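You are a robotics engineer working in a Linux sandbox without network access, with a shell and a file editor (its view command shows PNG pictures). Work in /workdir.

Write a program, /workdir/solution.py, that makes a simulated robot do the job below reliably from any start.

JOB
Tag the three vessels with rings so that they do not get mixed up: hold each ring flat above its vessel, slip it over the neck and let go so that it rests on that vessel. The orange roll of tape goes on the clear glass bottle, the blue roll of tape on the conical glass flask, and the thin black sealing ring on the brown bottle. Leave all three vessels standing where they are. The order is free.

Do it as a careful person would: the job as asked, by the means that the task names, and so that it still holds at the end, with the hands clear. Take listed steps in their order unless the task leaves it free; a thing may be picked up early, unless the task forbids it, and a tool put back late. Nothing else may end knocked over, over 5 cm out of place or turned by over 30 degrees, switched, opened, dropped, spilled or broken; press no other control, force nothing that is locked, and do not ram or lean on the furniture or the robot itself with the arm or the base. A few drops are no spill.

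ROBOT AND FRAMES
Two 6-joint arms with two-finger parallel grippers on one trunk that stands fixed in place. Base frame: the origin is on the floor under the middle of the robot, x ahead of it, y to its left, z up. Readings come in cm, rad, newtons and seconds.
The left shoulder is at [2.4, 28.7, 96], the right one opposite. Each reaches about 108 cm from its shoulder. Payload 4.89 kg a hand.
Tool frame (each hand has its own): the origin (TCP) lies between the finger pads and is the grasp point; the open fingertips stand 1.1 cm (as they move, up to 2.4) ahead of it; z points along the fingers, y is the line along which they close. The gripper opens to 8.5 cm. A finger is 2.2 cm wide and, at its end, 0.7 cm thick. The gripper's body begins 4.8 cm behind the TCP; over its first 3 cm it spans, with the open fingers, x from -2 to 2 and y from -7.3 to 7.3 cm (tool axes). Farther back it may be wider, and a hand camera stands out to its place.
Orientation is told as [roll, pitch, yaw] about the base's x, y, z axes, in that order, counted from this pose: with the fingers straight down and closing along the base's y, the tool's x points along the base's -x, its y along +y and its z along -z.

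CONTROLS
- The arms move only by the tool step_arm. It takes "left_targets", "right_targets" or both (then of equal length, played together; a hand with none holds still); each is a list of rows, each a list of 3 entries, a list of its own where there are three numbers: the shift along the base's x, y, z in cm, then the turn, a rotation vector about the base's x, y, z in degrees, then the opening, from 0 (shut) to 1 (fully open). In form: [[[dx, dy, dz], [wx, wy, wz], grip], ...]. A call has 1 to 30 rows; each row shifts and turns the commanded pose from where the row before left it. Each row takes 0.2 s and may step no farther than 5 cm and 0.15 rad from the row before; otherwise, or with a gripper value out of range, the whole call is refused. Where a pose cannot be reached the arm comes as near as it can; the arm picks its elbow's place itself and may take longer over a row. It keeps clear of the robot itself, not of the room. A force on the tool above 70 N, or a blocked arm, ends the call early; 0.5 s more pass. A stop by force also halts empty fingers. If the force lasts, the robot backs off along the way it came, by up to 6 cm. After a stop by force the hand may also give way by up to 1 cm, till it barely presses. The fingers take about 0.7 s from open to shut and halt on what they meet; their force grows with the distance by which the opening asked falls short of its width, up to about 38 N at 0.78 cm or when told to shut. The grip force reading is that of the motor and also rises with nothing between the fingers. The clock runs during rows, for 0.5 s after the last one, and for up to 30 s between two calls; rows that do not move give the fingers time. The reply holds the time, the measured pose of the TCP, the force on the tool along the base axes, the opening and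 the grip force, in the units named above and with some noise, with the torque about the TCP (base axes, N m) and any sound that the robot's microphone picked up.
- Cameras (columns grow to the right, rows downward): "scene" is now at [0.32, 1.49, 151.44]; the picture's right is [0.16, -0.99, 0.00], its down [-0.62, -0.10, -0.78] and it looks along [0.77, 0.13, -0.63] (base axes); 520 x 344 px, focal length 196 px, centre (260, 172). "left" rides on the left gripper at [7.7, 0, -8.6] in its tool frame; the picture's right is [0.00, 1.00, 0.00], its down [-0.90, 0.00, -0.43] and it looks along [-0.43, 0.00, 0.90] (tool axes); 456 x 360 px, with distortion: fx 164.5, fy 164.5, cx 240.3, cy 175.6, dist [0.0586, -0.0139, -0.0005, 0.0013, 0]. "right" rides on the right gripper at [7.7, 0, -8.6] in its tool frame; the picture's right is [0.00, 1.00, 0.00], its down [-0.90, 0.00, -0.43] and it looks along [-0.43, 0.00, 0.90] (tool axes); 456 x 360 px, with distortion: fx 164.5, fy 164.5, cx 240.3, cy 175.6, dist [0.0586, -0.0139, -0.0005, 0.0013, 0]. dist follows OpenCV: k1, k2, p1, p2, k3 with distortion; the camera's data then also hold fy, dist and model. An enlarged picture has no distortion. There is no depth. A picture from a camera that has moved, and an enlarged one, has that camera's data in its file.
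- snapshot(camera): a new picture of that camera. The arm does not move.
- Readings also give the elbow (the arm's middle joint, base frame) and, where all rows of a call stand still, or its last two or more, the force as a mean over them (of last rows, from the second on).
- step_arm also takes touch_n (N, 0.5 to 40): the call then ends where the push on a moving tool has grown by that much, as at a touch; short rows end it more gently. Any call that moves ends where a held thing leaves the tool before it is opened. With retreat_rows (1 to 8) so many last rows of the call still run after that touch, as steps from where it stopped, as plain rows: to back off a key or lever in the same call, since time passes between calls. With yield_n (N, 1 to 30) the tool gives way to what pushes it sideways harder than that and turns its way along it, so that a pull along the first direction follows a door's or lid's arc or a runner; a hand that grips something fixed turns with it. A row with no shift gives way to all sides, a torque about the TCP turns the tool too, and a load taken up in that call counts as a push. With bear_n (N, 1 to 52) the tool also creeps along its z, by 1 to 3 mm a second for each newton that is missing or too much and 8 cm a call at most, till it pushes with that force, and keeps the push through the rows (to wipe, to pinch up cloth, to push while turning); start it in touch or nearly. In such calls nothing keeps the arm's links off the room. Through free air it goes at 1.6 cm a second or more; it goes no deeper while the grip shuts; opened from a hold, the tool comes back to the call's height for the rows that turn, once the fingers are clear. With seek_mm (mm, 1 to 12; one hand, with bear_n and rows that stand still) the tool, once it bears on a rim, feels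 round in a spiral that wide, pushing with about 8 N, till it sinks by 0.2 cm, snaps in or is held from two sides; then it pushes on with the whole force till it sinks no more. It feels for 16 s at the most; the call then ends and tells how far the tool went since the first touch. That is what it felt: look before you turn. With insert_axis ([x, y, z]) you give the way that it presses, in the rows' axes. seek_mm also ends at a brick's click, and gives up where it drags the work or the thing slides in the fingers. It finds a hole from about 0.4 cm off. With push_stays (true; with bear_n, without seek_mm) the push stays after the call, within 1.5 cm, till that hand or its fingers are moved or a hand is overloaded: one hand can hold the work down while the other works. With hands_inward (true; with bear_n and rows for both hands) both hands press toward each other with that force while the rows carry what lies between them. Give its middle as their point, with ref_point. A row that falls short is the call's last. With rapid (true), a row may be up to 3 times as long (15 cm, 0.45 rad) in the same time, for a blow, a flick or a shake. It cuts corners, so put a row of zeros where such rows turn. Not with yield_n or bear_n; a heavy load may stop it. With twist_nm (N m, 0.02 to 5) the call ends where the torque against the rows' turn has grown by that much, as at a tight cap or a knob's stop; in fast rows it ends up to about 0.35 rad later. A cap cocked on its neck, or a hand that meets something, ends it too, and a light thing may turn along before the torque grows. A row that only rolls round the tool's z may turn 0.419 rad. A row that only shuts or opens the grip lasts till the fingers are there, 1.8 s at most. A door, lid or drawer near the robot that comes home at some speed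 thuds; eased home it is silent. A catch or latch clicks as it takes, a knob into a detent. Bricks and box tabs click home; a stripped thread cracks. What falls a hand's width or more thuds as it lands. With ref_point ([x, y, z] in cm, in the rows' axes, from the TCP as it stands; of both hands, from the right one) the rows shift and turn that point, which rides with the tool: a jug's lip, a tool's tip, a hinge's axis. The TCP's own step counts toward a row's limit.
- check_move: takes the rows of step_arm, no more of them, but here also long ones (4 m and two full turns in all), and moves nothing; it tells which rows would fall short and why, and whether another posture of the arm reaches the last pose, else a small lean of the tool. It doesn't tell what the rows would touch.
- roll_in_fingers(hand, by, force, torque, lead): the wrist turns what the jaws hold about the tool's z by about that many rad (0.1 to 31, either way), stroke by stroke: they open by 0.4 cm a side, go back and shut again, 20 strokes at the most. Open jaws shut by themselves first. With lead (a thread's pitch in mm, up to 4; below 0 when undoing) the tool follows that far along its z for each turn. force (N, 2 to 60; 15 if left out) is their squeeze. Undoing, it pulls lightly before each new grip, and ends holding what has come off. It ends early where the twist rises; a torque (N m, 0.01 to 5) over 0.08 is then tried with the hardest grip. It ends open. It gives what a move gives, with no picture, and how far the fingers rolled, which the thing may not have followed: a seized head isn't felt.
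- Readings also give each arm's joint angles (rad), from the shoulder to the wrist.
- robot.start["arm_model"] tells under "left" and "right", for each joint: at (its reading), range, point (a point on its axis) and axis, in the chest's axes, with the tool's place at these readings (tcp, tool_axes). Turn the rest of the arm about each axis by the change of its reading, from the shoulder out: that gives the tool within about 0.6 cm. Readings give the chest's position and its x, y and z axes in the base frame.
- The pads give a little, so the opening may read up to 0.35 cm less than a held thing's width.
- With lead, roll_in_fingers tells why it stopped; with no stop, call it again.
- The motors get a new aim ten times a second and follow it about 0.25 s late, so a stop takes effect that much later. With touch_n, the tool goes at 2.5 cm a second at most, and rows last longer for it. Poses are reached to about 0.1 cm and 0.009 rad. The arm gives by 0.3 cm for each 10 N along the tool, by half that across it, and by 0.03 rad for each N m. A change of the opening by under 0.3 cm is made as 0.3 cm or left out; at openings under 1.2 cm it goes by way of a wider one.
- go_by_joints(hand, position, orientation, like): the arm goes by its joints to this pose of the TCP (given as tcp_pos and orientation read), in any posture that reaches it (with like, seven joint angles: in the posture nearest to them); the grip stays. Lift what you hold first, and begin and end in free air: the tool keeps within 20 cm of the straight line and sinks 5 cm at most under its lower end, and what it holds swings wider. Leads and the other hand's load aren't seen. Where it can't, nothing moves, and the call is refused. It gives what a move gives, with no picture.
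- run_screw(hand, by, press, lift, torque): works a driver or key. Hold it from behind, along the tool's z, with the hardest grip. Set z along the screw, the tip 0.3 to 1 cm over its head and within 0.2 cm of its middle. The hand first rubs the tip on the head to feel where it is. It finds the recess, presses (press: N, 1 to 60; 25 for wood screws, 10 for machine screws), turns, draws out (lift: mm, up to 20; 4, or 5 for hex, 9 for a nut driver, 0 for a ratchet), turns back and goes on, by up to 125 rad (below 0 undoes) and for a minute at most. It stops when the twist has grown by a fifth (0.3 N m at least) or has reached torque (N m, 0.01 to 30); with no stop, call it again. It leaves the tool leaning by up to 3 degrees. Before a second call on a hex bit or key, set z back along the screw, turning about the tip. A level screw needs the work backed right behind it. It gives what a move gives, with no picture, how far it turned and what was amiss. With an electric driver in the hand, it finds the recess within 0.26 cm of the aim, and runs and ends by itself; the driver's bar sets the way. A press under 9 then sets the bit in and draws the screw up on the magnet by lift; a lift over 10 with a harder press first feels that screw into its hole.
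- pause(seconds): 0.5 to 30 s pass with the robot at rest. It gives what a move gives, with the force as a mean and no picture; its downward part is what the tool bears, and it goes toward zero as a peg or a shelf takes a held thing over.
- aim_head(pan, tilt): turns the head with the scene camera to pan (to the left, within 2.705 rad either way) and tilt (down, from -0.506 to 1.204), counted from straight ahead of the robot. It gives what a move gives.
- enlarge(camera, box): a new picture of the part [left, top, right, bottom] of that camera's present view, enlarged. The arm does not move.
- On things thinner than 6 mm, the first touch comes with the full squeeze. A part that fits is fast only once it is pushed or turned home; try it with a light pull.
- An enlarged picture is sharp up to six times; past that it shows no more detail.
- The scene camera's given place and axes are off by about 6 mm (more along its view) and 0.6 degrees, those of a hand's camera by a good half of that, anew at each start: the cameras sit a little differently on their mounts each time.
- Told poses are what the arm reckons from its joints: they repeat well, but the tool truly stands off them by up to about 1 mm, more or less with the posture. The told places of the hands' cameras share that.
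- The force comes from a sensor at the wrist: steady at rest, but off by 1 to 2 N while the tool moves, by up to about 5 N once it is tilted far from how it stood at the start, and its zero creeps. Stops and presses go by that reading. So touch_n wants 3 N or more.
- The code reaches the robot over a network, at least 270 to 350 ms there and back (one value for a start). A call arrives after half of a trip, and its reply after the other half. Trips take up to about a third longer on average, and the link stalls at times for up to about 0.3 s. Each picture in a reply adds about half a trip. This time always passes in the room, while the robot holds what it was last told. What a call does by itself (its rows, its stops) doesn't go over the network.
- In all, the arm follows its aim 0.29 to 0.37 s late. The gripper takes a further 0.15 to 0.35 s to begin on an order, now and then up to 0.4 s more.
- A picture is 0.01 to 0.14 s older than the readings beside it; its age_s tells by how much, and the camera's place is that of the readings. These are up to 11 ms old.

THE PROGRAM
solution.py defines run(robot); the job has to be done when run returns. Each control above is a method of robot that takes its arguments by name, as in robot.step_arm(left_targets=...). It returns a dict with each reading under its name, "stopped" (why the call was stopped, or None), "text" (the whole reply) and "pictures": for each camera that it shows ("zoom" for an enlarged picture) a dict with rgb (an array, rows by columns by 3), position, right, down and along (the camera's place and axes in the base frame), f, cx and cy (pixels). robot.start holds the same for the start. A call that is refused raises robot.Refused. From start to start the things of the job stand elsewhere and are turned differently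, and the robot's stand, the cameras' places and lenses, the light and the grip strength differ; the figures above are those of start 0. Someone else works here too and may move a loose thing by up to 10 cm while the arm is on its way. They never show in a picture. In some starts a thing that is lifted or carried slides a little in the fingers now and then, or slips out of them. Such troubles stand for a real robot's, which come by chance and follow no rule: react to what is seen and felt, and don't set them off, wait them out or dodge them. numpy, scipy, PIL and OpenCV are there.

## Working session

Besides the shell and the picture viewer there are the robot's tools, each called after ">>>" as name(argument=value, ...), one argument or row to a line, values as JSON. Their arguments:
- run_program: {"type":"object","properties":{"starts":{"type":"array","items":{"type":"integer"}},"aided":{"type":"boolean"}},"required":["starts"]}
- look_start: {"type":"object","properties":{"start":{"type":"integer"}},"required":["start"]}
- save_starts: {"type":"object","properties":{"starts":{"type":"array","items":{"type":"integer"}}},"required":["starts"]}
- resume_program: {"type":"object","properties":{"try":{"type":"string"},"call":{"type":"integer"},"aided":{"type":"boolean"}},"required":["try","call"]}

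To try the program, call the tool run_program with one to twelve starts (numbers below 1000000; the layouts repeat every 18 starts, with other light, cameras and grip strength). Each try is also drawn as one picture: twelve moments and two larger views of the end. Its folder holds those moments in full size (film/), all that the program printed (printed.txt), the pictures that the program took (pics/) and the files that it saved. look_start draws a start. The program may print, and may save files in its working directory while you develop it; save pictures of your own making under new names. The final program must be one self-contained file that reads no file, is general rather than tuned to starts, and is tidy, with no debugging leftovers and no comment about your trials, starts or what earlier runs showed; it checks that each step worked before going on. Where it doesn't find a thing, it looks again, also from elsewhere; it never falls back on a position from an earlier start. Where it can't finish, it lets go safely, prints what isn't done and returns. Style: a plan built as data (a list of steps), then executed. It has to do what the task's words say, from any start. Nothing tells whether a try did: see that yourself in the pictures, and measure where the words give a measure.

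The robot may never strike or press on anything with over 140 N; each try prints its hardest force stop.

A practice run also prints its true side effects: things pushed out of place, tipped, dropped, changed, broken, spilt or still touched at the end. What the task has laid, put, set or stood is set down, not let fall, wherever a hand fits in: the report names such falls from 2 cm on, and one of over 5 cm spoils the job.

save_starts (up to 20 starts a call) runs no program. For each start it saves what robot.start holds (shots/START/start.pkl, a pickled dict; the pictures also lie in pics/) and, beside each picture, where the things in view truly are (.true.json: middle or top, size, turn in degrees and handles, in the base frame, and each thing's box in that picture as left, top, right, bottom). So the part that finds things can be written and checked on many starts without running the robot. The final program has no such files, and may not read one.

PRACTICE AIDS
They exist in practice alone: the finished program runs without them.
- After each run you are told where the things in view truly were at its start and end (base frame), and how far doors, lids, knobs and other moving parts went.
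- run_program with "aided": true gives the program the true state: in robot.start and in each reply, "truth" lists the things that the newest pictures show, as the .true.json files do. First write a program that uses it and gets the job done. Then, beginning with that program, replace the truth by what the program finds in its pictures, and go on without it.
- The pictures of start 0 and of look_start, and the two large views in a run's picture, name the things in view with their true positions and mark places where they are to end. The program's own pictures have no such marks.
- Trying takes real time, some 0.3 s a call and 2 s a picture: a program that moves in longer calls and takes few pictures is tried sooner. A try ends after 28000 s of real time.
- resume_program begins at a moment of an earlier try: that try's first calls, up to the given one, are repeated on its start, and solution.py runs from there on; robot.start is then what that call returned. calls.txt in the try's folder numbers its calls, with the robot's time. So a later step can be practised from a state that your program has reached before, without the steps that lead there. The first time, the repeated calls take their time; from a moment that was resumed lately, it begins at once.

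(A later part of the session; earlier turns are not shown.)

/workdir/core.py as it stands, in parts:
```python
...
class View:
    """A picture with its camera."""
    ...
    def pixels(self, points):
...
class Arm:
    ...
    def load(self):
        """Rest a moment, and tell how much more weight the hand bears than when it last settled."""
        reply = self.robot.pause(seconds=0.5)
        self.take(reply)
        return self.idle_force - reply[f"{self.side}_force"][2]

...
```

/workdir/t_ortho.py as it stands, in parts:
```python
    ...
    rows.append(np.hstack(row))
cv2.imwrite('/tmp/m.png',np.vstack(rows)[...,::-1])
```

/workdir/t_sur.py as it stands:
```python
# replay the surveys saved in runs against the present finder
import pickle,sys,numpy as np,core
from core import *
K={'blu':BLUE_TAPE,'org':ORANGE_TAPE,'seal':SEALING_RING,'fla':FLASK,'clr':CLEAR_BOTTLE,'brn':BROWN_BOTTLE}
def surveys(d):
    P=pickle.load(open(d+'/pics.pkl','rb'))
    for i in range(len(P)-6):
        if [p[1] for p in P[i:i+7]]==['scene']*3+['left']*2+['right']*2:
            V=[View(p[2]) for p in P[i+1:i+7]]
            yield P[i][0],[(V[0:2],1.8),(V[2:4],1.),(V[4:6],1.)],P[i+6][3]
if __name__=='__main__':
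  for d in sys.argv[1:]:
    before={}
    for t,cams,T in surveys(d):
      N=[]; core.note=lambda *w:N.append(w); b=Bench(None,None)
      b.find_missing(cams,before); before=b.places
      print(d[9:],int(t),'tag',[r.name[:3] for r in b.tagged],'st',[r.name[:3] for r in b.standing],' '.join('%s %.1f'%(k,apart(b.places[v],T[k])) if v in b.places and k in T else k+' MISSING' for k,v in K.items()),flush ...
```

>>> run_program(
  starts=[117,118,119,120,121,122,123,124,125,127,129,133],
)

```text
start 117: the program ran to its end; ended at 318 s after 160 calls; force stops 0; side effects: none; picture: runs/035_start117/film.png
truly, at the start (base frame, cm): polyimide tape middle [70.6, 12.5, 90.9], turned 128.0 degrees; di water bottle middle [70.0, -37.2, 98.4], turned 22.0 degrees; blue cleanroom tape middle [61.5, 32.9, 90.9], turned -165.0 degrees; conical flask middle [79.2, -25.1, 97.2], turned 81.0 degrees; vacuum centring ring middle [61.9, -21.7, 90.3], turned 105.0 degrees; anisole bottle middle [72.9, 24.9, 97.2], turned -72.0 degrees
truly, at the end (base frame, cm): polyimide tape middle [70.1, -37.2, 104.2], turned 88.0 degrees; di water bottle middle [70.0, -37.2, 98.4], turned 22.0 degrees; blue cleanroom tape middle [79.3, -25.1, 100.8], turned 157.0 degrees; conical flask middle [79.3, -25.1, 97.2], turned 82.0 degrees; vacuum centring ring middle [72.9, 25.1, 102.0], turned 151.0 degrees; anisole bottle middle [72.9, 24.9, 97.2], turned -72.0 degrees
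truly, parts that move: bonder logbook cover turns from 0 (shut) to 175 (open) degrees: -0 at the start, -0 to -0 on the way, -0 at the end; wire bonder bond lever turns from 0 (shut) to 50 (open) degrees: -0 at the start, -0 to -0 on the way, -0 at the end; wire bonder clamp turns from 0 (shut) to 60 (open) degrees: 0 at the start, 0 to 0 on the way, 0 at the end; microscope objective turret turns from 0 (shut) to 240 (open) degrees: 0 at the start, 0 to 0 on the way, 0 at the end
Setback with the blue tape: it is no longer where it was.

start 118: the program ran to its end; ended at 447 s after 243 calls; force stops 0; side effects: none; picture: runs/035_start118/film.png
truly, at the start (base frame, cm): polyimide tape middle [65.7, 20.8, 90.9], turned -93.0 degrees; di water bottle middle [70.7, -27.2, 98.4], turned -22.0 degrees; blue cleanroom tape middle [80.9, 21.1, 90.9], turned -127.0 degrees; conical flask middle [75.6, -12.7, 97.2], turned -69.0 degrees; vacuum centring ring middle [81.6, -2.0, 90.3], turned -101.0 degrees; anisole bottle middle [62.7, 6.2, 97.2], turned 61.0 degrees
truly, at the end (base frame, cm): polyimide tape middle [70.8, -27.1, 104.2], turned -121.0 degrees; di water bottle middle [70.7, -27.2, 98.4], turned -21.0 degrees; blue cleanroom tape middle [75.5, -12.7, 100.8], turned -158.0 degrees; conical flask middle [75.5, -12.7, 97.2], turned -67.0 degrees; vacuum centring ring middle [62.7, 6.2, 102.0], turned -105.0 degrees; anisole bottle middle [62.7, 6.2, 97.2], turned 61.0 degrees
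truly, parts that move: wire bonder bond lever turns from 0 (shut) to 50 (open) degrees: -0 at the start, -0 to -0 on the way, -0 at the end; bonder logbook cover turns from 0 (shut) to 175 (open) degrees: -0 at the start, -0 to -0 on the way, -0 at the end; wire bonder clamp turns from 0 (shut) to 60 (open) degrees: 0 at the start, 0 to 0 on the way, 0 at the end; microscope objective turret turns from 0 (shut) to 240 (open) degrees: 0 at the start, 0 to 0 on the way, 0 at the end
Setback with the blue tape: it is not in the fingers.
Setback with the orange tape: it is no longer where it was.
Setback with the blue tape: it is not in the fingers.

start 119: the program ran to its end; ended at 252 s after 137 calls; force stops 0; side effects: none; picture: runs/035_start119/film.png
truly, at the start (base frame, cm): polyimide tape middle [74.1, -2.1, 90.9], turned -64.0 degrees; di water bottle middle [68.9, -14.9, 98.4], turned -6.0 degrees; blue cleanroom tape middle [68.8, 12.3, 90.9], turned -121.0 degrees; conical flask middle [84.8, -27.9, 97.2], turned -135.0 degrees; vacuum centring ring middle [71.4, -33.5, 90.3], turned -50.0 degrees; anisole bottle middle [85.0, -4.3, 97.2], turned 55.0 degrees
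truly, at the end (base frame, cm): polyimide tape middle [68.9, -15.0, 104.2], turned -79.0 degrees; di water bottle middle [68.9, -14.9, 98.4], turned -6.0 degrees; blue cleanroom tape middle [84.8, -27.8, 100.8], turned -140.0 degrees; conical flask middle [84.8, -27.8, 97.2], turned -138.0 degrees; vacuum centring ring middle [85.0, -4.3, 102.0], turned -12.0 degrees; anisole bottle middle [85.0, -4.3, 97.2], turned 56.0 degrees
truly, parts that move: bonder logbook cover turns from 0 (shut) to 175 (open) degrees: -0 at the start, -0 to -0 on the way, -0 at the end; wire bonder bond lever turns from 0 (shut) to 50 (open) degrees: -0 at the start, -0 to -0 on the way, -0 at the end; microscope objective turret turns from 0 (shut) to 240 (open) degrees: 0 at the start, 0 to 0 on the way, 0 at the end

start 120: the program ran to its end; ended at 303 s after 161 calls; force stops 0; side effects: seal n2 tipped; picture: runs/035_start120/film.png
truly, at the start (base frame, cm): polyimide tape middle [63.2, 15.1, 90.9], turned 94.0 degrees; di water bottle middle [85.9, -32.8, 98.4], turned -142.0 degrees; blue cleanroom tape middle [79.8, 17.2, 90.9], turned 85.0 degrees; conical flask middle [85.3, -7.6, 97.2], turned 140.0 degrees; vacuum centring ring middle [74.3, -10.8, 90.3], turned -62.0 degrees; anisole bottle middle [84.3, 28.6, 97.2], turned -130.0 degrees
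truly, at the end (base frame, cm): polyimide tape middle [85.8, -32.7, 104.2], turned 53.0 degrees; di water bottle middle [85.9, -32.8, 98.4], turned -142.0 degrees; blue cleanroom tape middle [85.3, -7.5, 100.8], turned 90.0 degrees; conical flask middle [85.3, -7.5, 97.2], turned 150.0 degrees; vacuum centring ring middle [84.2, 28.6, 102.0], turned 97.0 degrees; anisole bottle middle [84.3, 28.6, 97.2], turned -130.0 degrees
truly, parts that move: wire bonder bond lever turns from 0 (shut) to 50 (open) degrees: -0 at the start, -0 to -0 on the way, -0 at the end; bonder logbook cover turns from 0 (shut) to 175 (open) degrees: -0 at the start, -0 to -0 on the way, -0 at the end; wire bonder clamp turns from 0 (shut) to 60 (open) degrees: 0 at the start, 0 to 0 on the way, 0 at the end; microscope objective turret turns from 0 (shut) to 240 (open) degrees: 0 at the start, 0 to 0 on the way, 0 at the end
Setback with the sealing ring: it is not in the fingers.

start 121: the program ran to its end; ended at 340 s after 182 calls; force stops 0; side effects: seal n2 tipped; picture: runs/035_start121/film.png
truly, at the start (base frame, cm): polyimide tape middle [64.3, -7.9, 90.9], turned 80.0 degrees; di water bottle middle [79.8, -20.3, 98.4], turned 155.0 degrees; blue cleanroom tape middle [73.3, 19.3, 90.9], turned -22.0 degrees; conical flask middle [76.9, -7.0, 97.2], turned 161.0 degrees; vacuum centring ring middle [58.1, -34.4, 90.3], turned -126.0 degrees; anisole bottle middle [77.3, 7.2, 97.2], turned -161.0 degrees
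truly, at the end (base frame, cm): polyimide tape middle [79.7, -20.2, 104.2], turned 63.0 degrees; di water bottle middle [79.8, -20.3, 98.4], turned 155.0 degrees; blue cleanroom tape middle [76.8, -7.1, 100.9], turned -13.0 degrees; conical flask middle [76.8, -7.1, 97.2], turned 165.0 degrees; vacuum centring ring middle [77.3, 7.0, 102.0], turned -167.0 degrees; anisole bottle middle [77.3, 7.2, 97.2], turned -161.0 degrees
truly, parts that move: wire bonder bond lever turns from 0 (shut) to 50 (open) degrees: -0 at the start, -0 to -0 on the way, -0 at the end; bonder logbook cover turns from 0 (shut) to 175 (open) degrees: -0 at the start, -0 to -0 on the way, -0 at the end; wire bonder clamp turns from 0 (shut) to 60 (open) degrees: 0 at the start, 0 to 0 on the way, 0 at the end
Setback with the blue tape: it is no longer where it was.
Setback with the sealing ring: it is not in the fingers.

start 122: the program ran to its end; ended at 360 s after 198 calls; force stops 0; side effects: seal n2 tipped; picture: runs/035_start122/film.png
truly, at the start (base frame, cm): polyimide tape middle [59.5, -16.1, 90.9], turned -136.0 degrees; di water bottle middle [80.7, -36.1, 98.4], turned -155.0 degrees; blue cleanroom tape middle [77.8, 7.8, 90.9], turned 153.0 degrees; conical flask middle [78.7, -13.9, 97.2], turned -7.0 degrees; vacuum centring ring middle [66.5, -39.0, 90.3], turned 114.0 degrees; anisole bottle middle [63.9, -3.9, 97.2], turned -132.0 degrees
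truly, at the end (base frame, cm): polyimide tape middle [80.6, -36.0, 104.2], turned -142.0 degrees; di water bottle middle [80.7, -36.1, 98.4], turned -154.0 degrees; blue cleanroom tape middle [78.7, -13.8, 100.8], turned 157.0 degrees; conical flask middle [78.7, -13.8, 97.2], turned -7.0 degrees; vacuum centring ring middle [63.8, -3.9, 102.0], turned 115.0 degrees; anisole bottle middle [63.9, -3.9, 97.2], turned -131.0 degrees
truly, parts that move: bonder logbook cover turns from 0 (shut) to 175 (open) degrees: -0 at the start, -0 to -0 on the way, -0 at the end; wire bonder bond lever turns from 0 (shut) to 50 (open) degrees: -0 at the start, -0 to -0 on the way, -0 at the end; wire bonder clamp turns from 0 (shut) to 60 (open) degrees: 0 at the start, 0 to 0 on the way, 0 at the end; microscope objective turret turns from 0 (shut) to 240 (open) degrees: 0 at the start, 0 to 0 on the way, 0 at the end
Setback with the blue tape: it is not in the fingers.
Setback with the orange tape: it is no longer where it was.
Setback with the sealing ring: it is not in the fingers.

start 123: the program ran to its end; ended at 320 s after 161 calls; force stops 0; side effects: none; picture: runs/035_start123/film.png
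truly, at the start (base frame, cm): polyimide tape middle [60.1, 10.5, 90.9], turned 95.0 degrees; di water bottle middle [65.9, -22.5, 98.4], turned -68.0 degrees; blue cleanroom tape middle [78.5, 22.7, 90.9], turned 158.0 degrees; conical flask middle [75.7, -4.0, 97.2], turned 58.0 degrees; vacuum centring ring middle [75.3, -15.7, 90.3], turned -82.0 degrees; anisole bottle middle [79.7, 11.9, 97.2], turned -52.0 degrees
truly, at the end (base frame, cm): polyimide tape middle [66.0, -22.5, 104.2], turned 60.0 degrees; di water bottle middle [65.9, -22.5, 98.4], turned -67.0 degrees; blue cleanroom tape middle [75.8, -4.0, 100.9], turned 142.0 degrees; conical flask middle [75.8, -4.0, 97.2], turned 65.0 degrees; vacuum centring ring middle [79.7, 11.9, 102.0], turned 26.0 degrees; anisole bottle middle [79.7, 11.9, 97.2], turned -52.0 degrees
truly, parts that move: wire bonder bond lever turns from 0 (shut) to 50 (open) degrees: -0 at the start, -0 to -0 on the way, -0 at the end; bonder logbook cover turns from 0 (shut) to 175 (open) degrees: -0 at the start, -0 to -0 on the way, -0 at the end; wire bonder clamp turns from 0 (shut) to 60 (open) degrees: 0 at the start, 0 to 0 on the way, 0 at the end

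start 124: the program ran to its end; ended at 301 s after 160 calls; force stops 0; side effects: none; picture: runs/035_start124/film.png
truly, at the start (base frame, cm): polyimide tape middle [58.3, -0.6, 90.9], turned 77.0 degrees; di water bottle middle [70.4, -32.2, 98.4], turned -81.0 degrees; blue cleanroom tape middle [64.8, 17.3, 90.9], turned -81.0 degrees; conical flask middle [80.2, -2.7, 97.2], turned 57.0 degrees; vacuum centring ring middle [61.9, -19.7, 90.3], turned -30.0 degrees; anisole bottle middle [78.6, 12.9, 97.2], turned 156.0 degrees; bonder logbook cover middle [72.9, 36.1, 91.0], turned to -0.0 degrees (shut 0.0, open 175.0); bonder logbook middle [73.0, 36.5, 90.5], turned -100.0 degrees
truly, at the end (base frame, cm): polyimide tape middle [70.3, -32.2, 104.2], turned 46.0 degrees; di water bottle middle [70.4, -32.2, 98.4], turned -81.0 degrees; blue cleanroom tape middle [80.1, -2.7, 100.9], turned -94.0 degrees; conical flask middle [80.1, -2.7, 97.2], turned 53.0 degrees; vacuum centring ring middle [78.5, 12.8, 102.0], turned 174.0 degrees; anisole bottle middle [78.6, 12.9, 97.2], turned 156.0 degrees
truly, parts that move: bonder logbook cover turns from 0 (shut) to 175 (open) degrees: -0 at the start, -0 to -0 on the way, -0 at the end; wire bonder bond lever turns from 0 (shut) to 50 (open) degrees: -0 at the start, -0 to -0 on the way, -0 at the end; microscope objective turret turns from 0 (shut) to 240 (open) degrees: 0 at the start, 0 to 0 on the way, 0 at the end; wire bonder clamp turns from 0 (shut) to 60 (open) degrees: 0 at the start, 0 to 0 on the way, 0 at the end
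Setback with the sealing ring: it is not in the fingers.

start 125: the program ran to its end; ended at 270 s after 161 calls; force stops 0; side effects: none; picture: runs/035_start125/film.png
truly, at the start (base frame, cm): polyimide tape middle [65.7, -9.9, 90.9], turned 70.0 degrees; di water bottle middle [72.7, -21.8, 98.4], turned -162.0 degrees; blue cleanroom tape middle [63.4, 24.1, 90.9], turned 163.0 degrees; conical flask middle [80.6, -6.6, 97.2], turned 56.0 degrees; vacuum centring ring middle [58.8, -21.2, 90.3], turned 80.0 degrees; anisole bottle middle [60.1, 11.1, 97.2], turned 64.0 degrees; run sheet of lot A middle [71.0, -42.0, 90.0], its own corners [[59.6, -36.2, 90.0], [61.6, -50.8, 90.0], [82.4, -47.9, 90.1], [80.4, -33.2, 90.0]], 100% lying open
truly, at the end (base frame, cm): polyimide tape middle [72.7, -21.8, 104.2], turned 72.0 degrees; di water bottle middle [72.7, -21.8, 98.4], turned -161.0 degrees; blue cleanroom tape middle [80.6, -6.8, 100.8], turned 120.0 degrees; conical flask middle [80.6, -6.8, 97.2], turned 60.0 degrees; vacuum centring ring middle [60.1, 11.0, 102.0], turned 124.0 degrees; anisole bottle middle [60.1, 11.1, 97.2], turned 64.0 degrees
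truly, parts that move: bonder logbook cover turns from 0 (shut) to 175 (open) degrees: -0 at the start, -0 to -0 on the way, -0 at the end; wire bonder bond lever turns from 0 (shut) to 50 (open) degrees: -0 at the start, -0 to -0 on the way, -0 at the end; microscope objective turret turns from 0 (shut) to 240 (open) degrees: 0 at the start, 0 to 0 on the way, 0 at the end
Setback with the blue tape: it is not in the fingers.

start 127: the program ran to its end; ended at 248 s after 135 calls; force stops 0; side effects: none; picture: runs/035_start127/film.png
truly, at the start (base frame, cm): polyimide tape middle [58.1, -4.3, 90.9], turned -164.0 degrees; di water bottle middle [76.5, -31.6, 98.4], turned -18.0 degrees; blue cleanroom tape middle [59.4, 27.2, 90.9], turned 132.0 degrees; conical flask middle [82.0, -4.5, 97.2], turned -155.0 degrees; vacuum centring ring middle [78.5, -17.8, 90.3], turned -163.0 degrees; anisole bottle middle [76.7, 15.6, 97.2], turned -63.0 degrees
truly, at the end (base frame, cm): polyimide tape middle [76.5, -31.5, 104.2], turned 177.0 degrees; di water bottle middle [76.5, -31.5, 98.4], turned -15.0 degrees; blue cleanroom tape middle [81.9, -4.5, 100.8], turned 115.0 degrees; conical flask middle [81.9, -4.5, 97.2], turned -155.0 degrees; vacuum centring ring middle [76.7, 15.4, 102.0], turned -118.0 degrees; anisole bottle middle [76.7, 15.6, 97.2], turned -63.0 degrees
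truly, parts that move: bonder logbook cover turns from 0 (shut) to 175 (open) degrees: -0 at the start, -0 to -0 on the way, -0 at the end; wire bonder bond lever turns from 0 (shut) to 50 (open) degrees: -0 at the start, -0 to -0 on the way, -0 at the end; wire bonder clamp turns from 0 (shut) to 60 (open) degrees: 0 at the start, 0 to 0 on the way, 0 at the end; microscope objective turret turns from 0 (shut) to 240 (open) degrees: 0 at the start, 0 to 0 on the way, 0 at the end

start 129: the program ran to its end; ended at 294 s after 153 calls; force stops 0; side effects: none; picture: runs/035_start129/film.png
truly, at the start (base frame, cm): polyimide tape middle [62.9, 10.2, 90.9], turned 108.0 degrees; di water bottle middle [73.8, -12.2, 98.4], turned -58.0 degrees; blue cleanroom tape middle [62.9, 20.3, 90.9], turned -174.0 degrees; conical flask middle [75.5, 1.7, 97.2], turned -117.0 degrees; vacuum centring ring middle [69.2, -31.7, 90.3], turned -104.0 degrees; anisole bottle middle [72.5, 23.9, 97.2], turned 104.0 degrees
truly, at the end (base frame, cm): polyimide tape middle [73.8, -12.2, 104.2], turned 90.0 degrees; di water bottle middle [73.8, -12.2, 98.4], turned -58.0 degrees; blue cleanroom tape middle [75.6, 1.7, 100.9], turned 131.0 degrees; conical flask middle [75.6, 1.7, 97.2], turned -111.0 degrees; vacuum centring ring middle [72.4, 24.0, 102.0], turned -65.0 degrees; anisole bottle middle [72.5, 23.9, 97.2], turned 104.0 degrees
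truly, parts that move: bonder logbook cover turns from 0 (shut) to 175 (open) degrees: -0 at the start, -0 to -0 on the way, -0 at the end; wire bonder bond lever turns from 0 (shut) to 50 (open) degrees: -0 at the start, -0 to -0 on the way, -0 at the end; wire bonder clamp turns from 0 (shut) to 60 (open) degrees: 0 at the start, 0 to 0 on the way, 0 at the end

start 133: the program ran to its end; ended at 255 s after 136 calls; force stops 0; side effects: none; picture: runs/035_start133/film.png
truly, at the start (base frame, cm): polyimide tape middle [81.0, -11.7, 90.9], turned -77.0 degrees; di water bottle middle [78.0, -24.1, 98.4], turned 66.0 degrees; blue cleanroom tape middle [59.0, 10.2, 90.9], turned -18.0 degrees; conical flask middle [62.6, -17.0, 97.2], turned -94.0 degrees; vacuum centring ring middle [66.2, -26.8, 90.3], turned -82.0 degrees; anisole bottle middle [73.9, 12.7, 97.2], turned 153.0 degrees
truly, at the end (base frame, cm): polyimide tape middle [77.9, -24.1, 104.2], turned -43.0 degrees; di water bottle middle [78.0, -24.1, 98.4], turned 66.0 degrees; blue cleanroom tape middle [62.6, -16.8, 100.8], turned -33.0 degrees; conical flask middle [62.6, -16.9, 97.2], turned -79.0 degrees; vacuum centring ring middle [73.9, 12.7, 102.0], turned -86.0 degrees; anisole bottle middle [73.9, 12.7, 97.2], turned 153.0 degrees
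truly, parts that move: bonder logbook cover turns from 0 (shut) to 175 (open) degrees: -0 at the start, -0 to -0 on the way, -0 at the end; wire bonder bond lever turns from 0 (shut) to 50 (open) degrees: -0 at the start, -0 to -0 on the way, -0 at the end; wire bonder clamp turns from 0 (shut) to 60 (open) degrees: 0 at the start, 0 to 0 on the way, 0 at the end
```

```bash
cd /workdir && python3 - <<'E'
from t_sur import *
import glob,json
# close views of the seal lying on the bench: same try, before and after it turned over (aided runs, so the side is known)
rows=[]
for d in ('runs/023_start47','runs/019_start39'):
    P=pickle.load(open(d+'/pics.pkl','rb')); row={}
    for t,cam,p,T,_ in P:
        if cam not in('left','right') or 'seal' not in T or T['seal'][2]>91: continue
        v=View(p); c=np.array(T['seal'][:3]); dist=np.linalg.norm(v.eye-c)
        px=v.pixels(c)
        if not((px>60).all() and (px<v.size-60).all()): continue
        kind=('up' if T['seal'][4]<30 else 'flipped', 'near' if dist<22 else 'far' if dist>50 else None)
        if kind[1] and kind not in row:
            s=int(7.5*p['f']/dist); im=cv2.resize(cv2.getRectSubPix(np.asarray(p['rgb']),(s,s),tuple(map(float,px))),(300,300),interpolation=cv2.INTER_CUBIC)
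            cv2.putText(im,kind[0],(4,18),0,.6,(255,0,0),2); row[kind]=im
    rows.append(np.hstack([row.get((a,b),np.zeros((300,300,3),np.uint8)) for b in('near','far') for a in('up','flipped')]))
cv2.imwrite('/tmp/m.png',np.vstack(rows)[...,::-1])
E
ls runs/035_start120/pics | tail -8
```

```text
187_zoom.json
187_zoom.png
188_zoom.json
188_zoom.png
189_zoom.json
189_zoom.png
190_zoom.json
190_zoom.png
```

View /tmp/m.png

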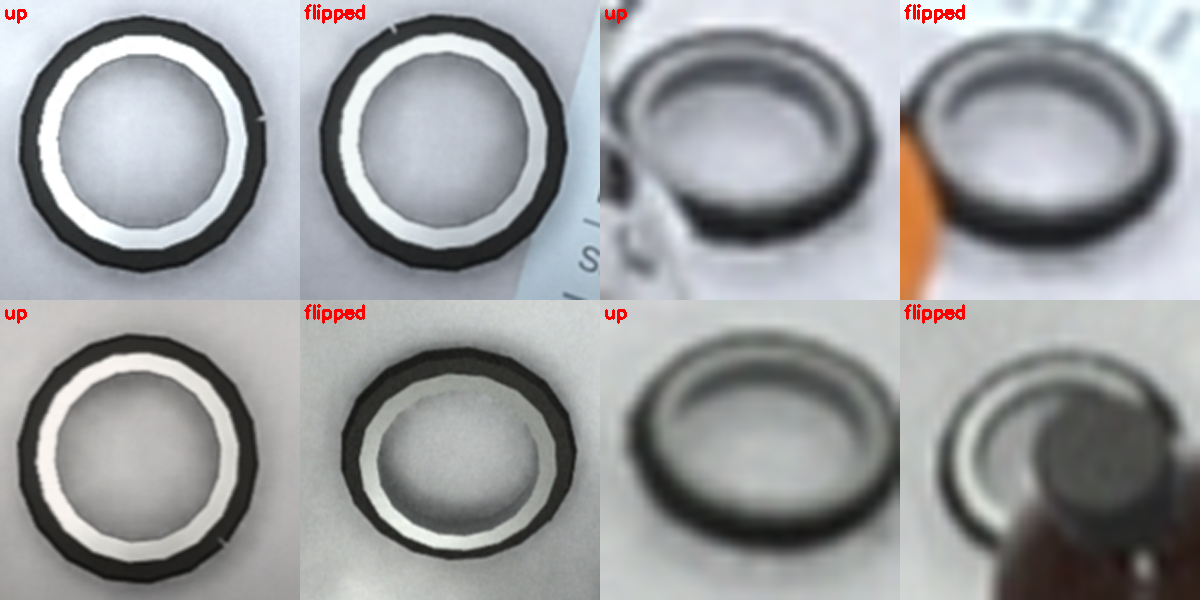

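```bash
cd /workdir && python3 - <<'E'
import glob,json,cv2,numpy as np
from core import View
B={120:(84.3,28.6),121:(77.3,7.2),122:(63.9,-3.9),123:(79.7,11.9)}
rows=[]
for s,b in B.items():
    F=sorted(glob.glob(f'runs/035_start{s}/pics/*_zoom.json'))[-6:]; row=[]
    for k in range(3):
        best=None
        for f in F[2*k:2*k+2]:
            p=json.load(open(f)); p['rgb']=cv2.imread(f[:-4]+'png')[...,::-1]
            v=View(p); c=np.array([*b,101.5]); px=v.pixels(c); m=min(*px,*(v.size-px))
            if best is None or m>best[0]: best=m,p,px,int(13*p['f']/np.linalg.norm(v.eye-c))
        _,p,px,n=best
        row.append(cv2.resize(cv2.getRectSubPix(np.ascontiguousarray(p['rgb']),(n,n),tuple(map(float,px))),(240,240),interpolation=cv2.INTER_CUBIC))
    im=np.vstack(row); cv2.putText(im,str(s),(4,20),0,.7,(255,0,0),2); rows.append(im)
cv2.imwrite('/tmp/m.png',np.hstack(rows)[...,::-1])
E
md5sum solution.py runs/035_start120/solution.py; cat runs/035*/printed.txt | sort | uniq -c
```

```text
4453749fe028c806f7c6207ef0b7a086  solution.py
4453749fe028c806f7c6207ef0b7a086  runs/035_start120/solution.py
      2 Setback with the blue tape: it is no longer where it was.
      4 Setback with the blue tape: it is not in the fingers.
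      2 Setback with the orange tape: it is no longer where it was.
      4 Setback with the sealing ring: it is not in the fingers.
```

View /tmp/m.png

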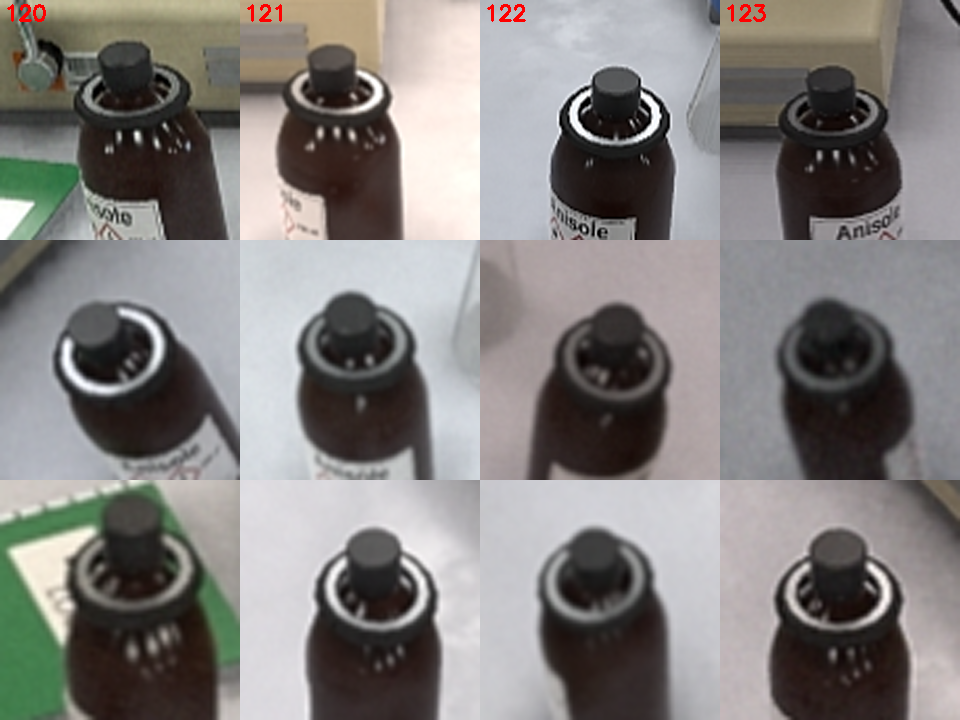

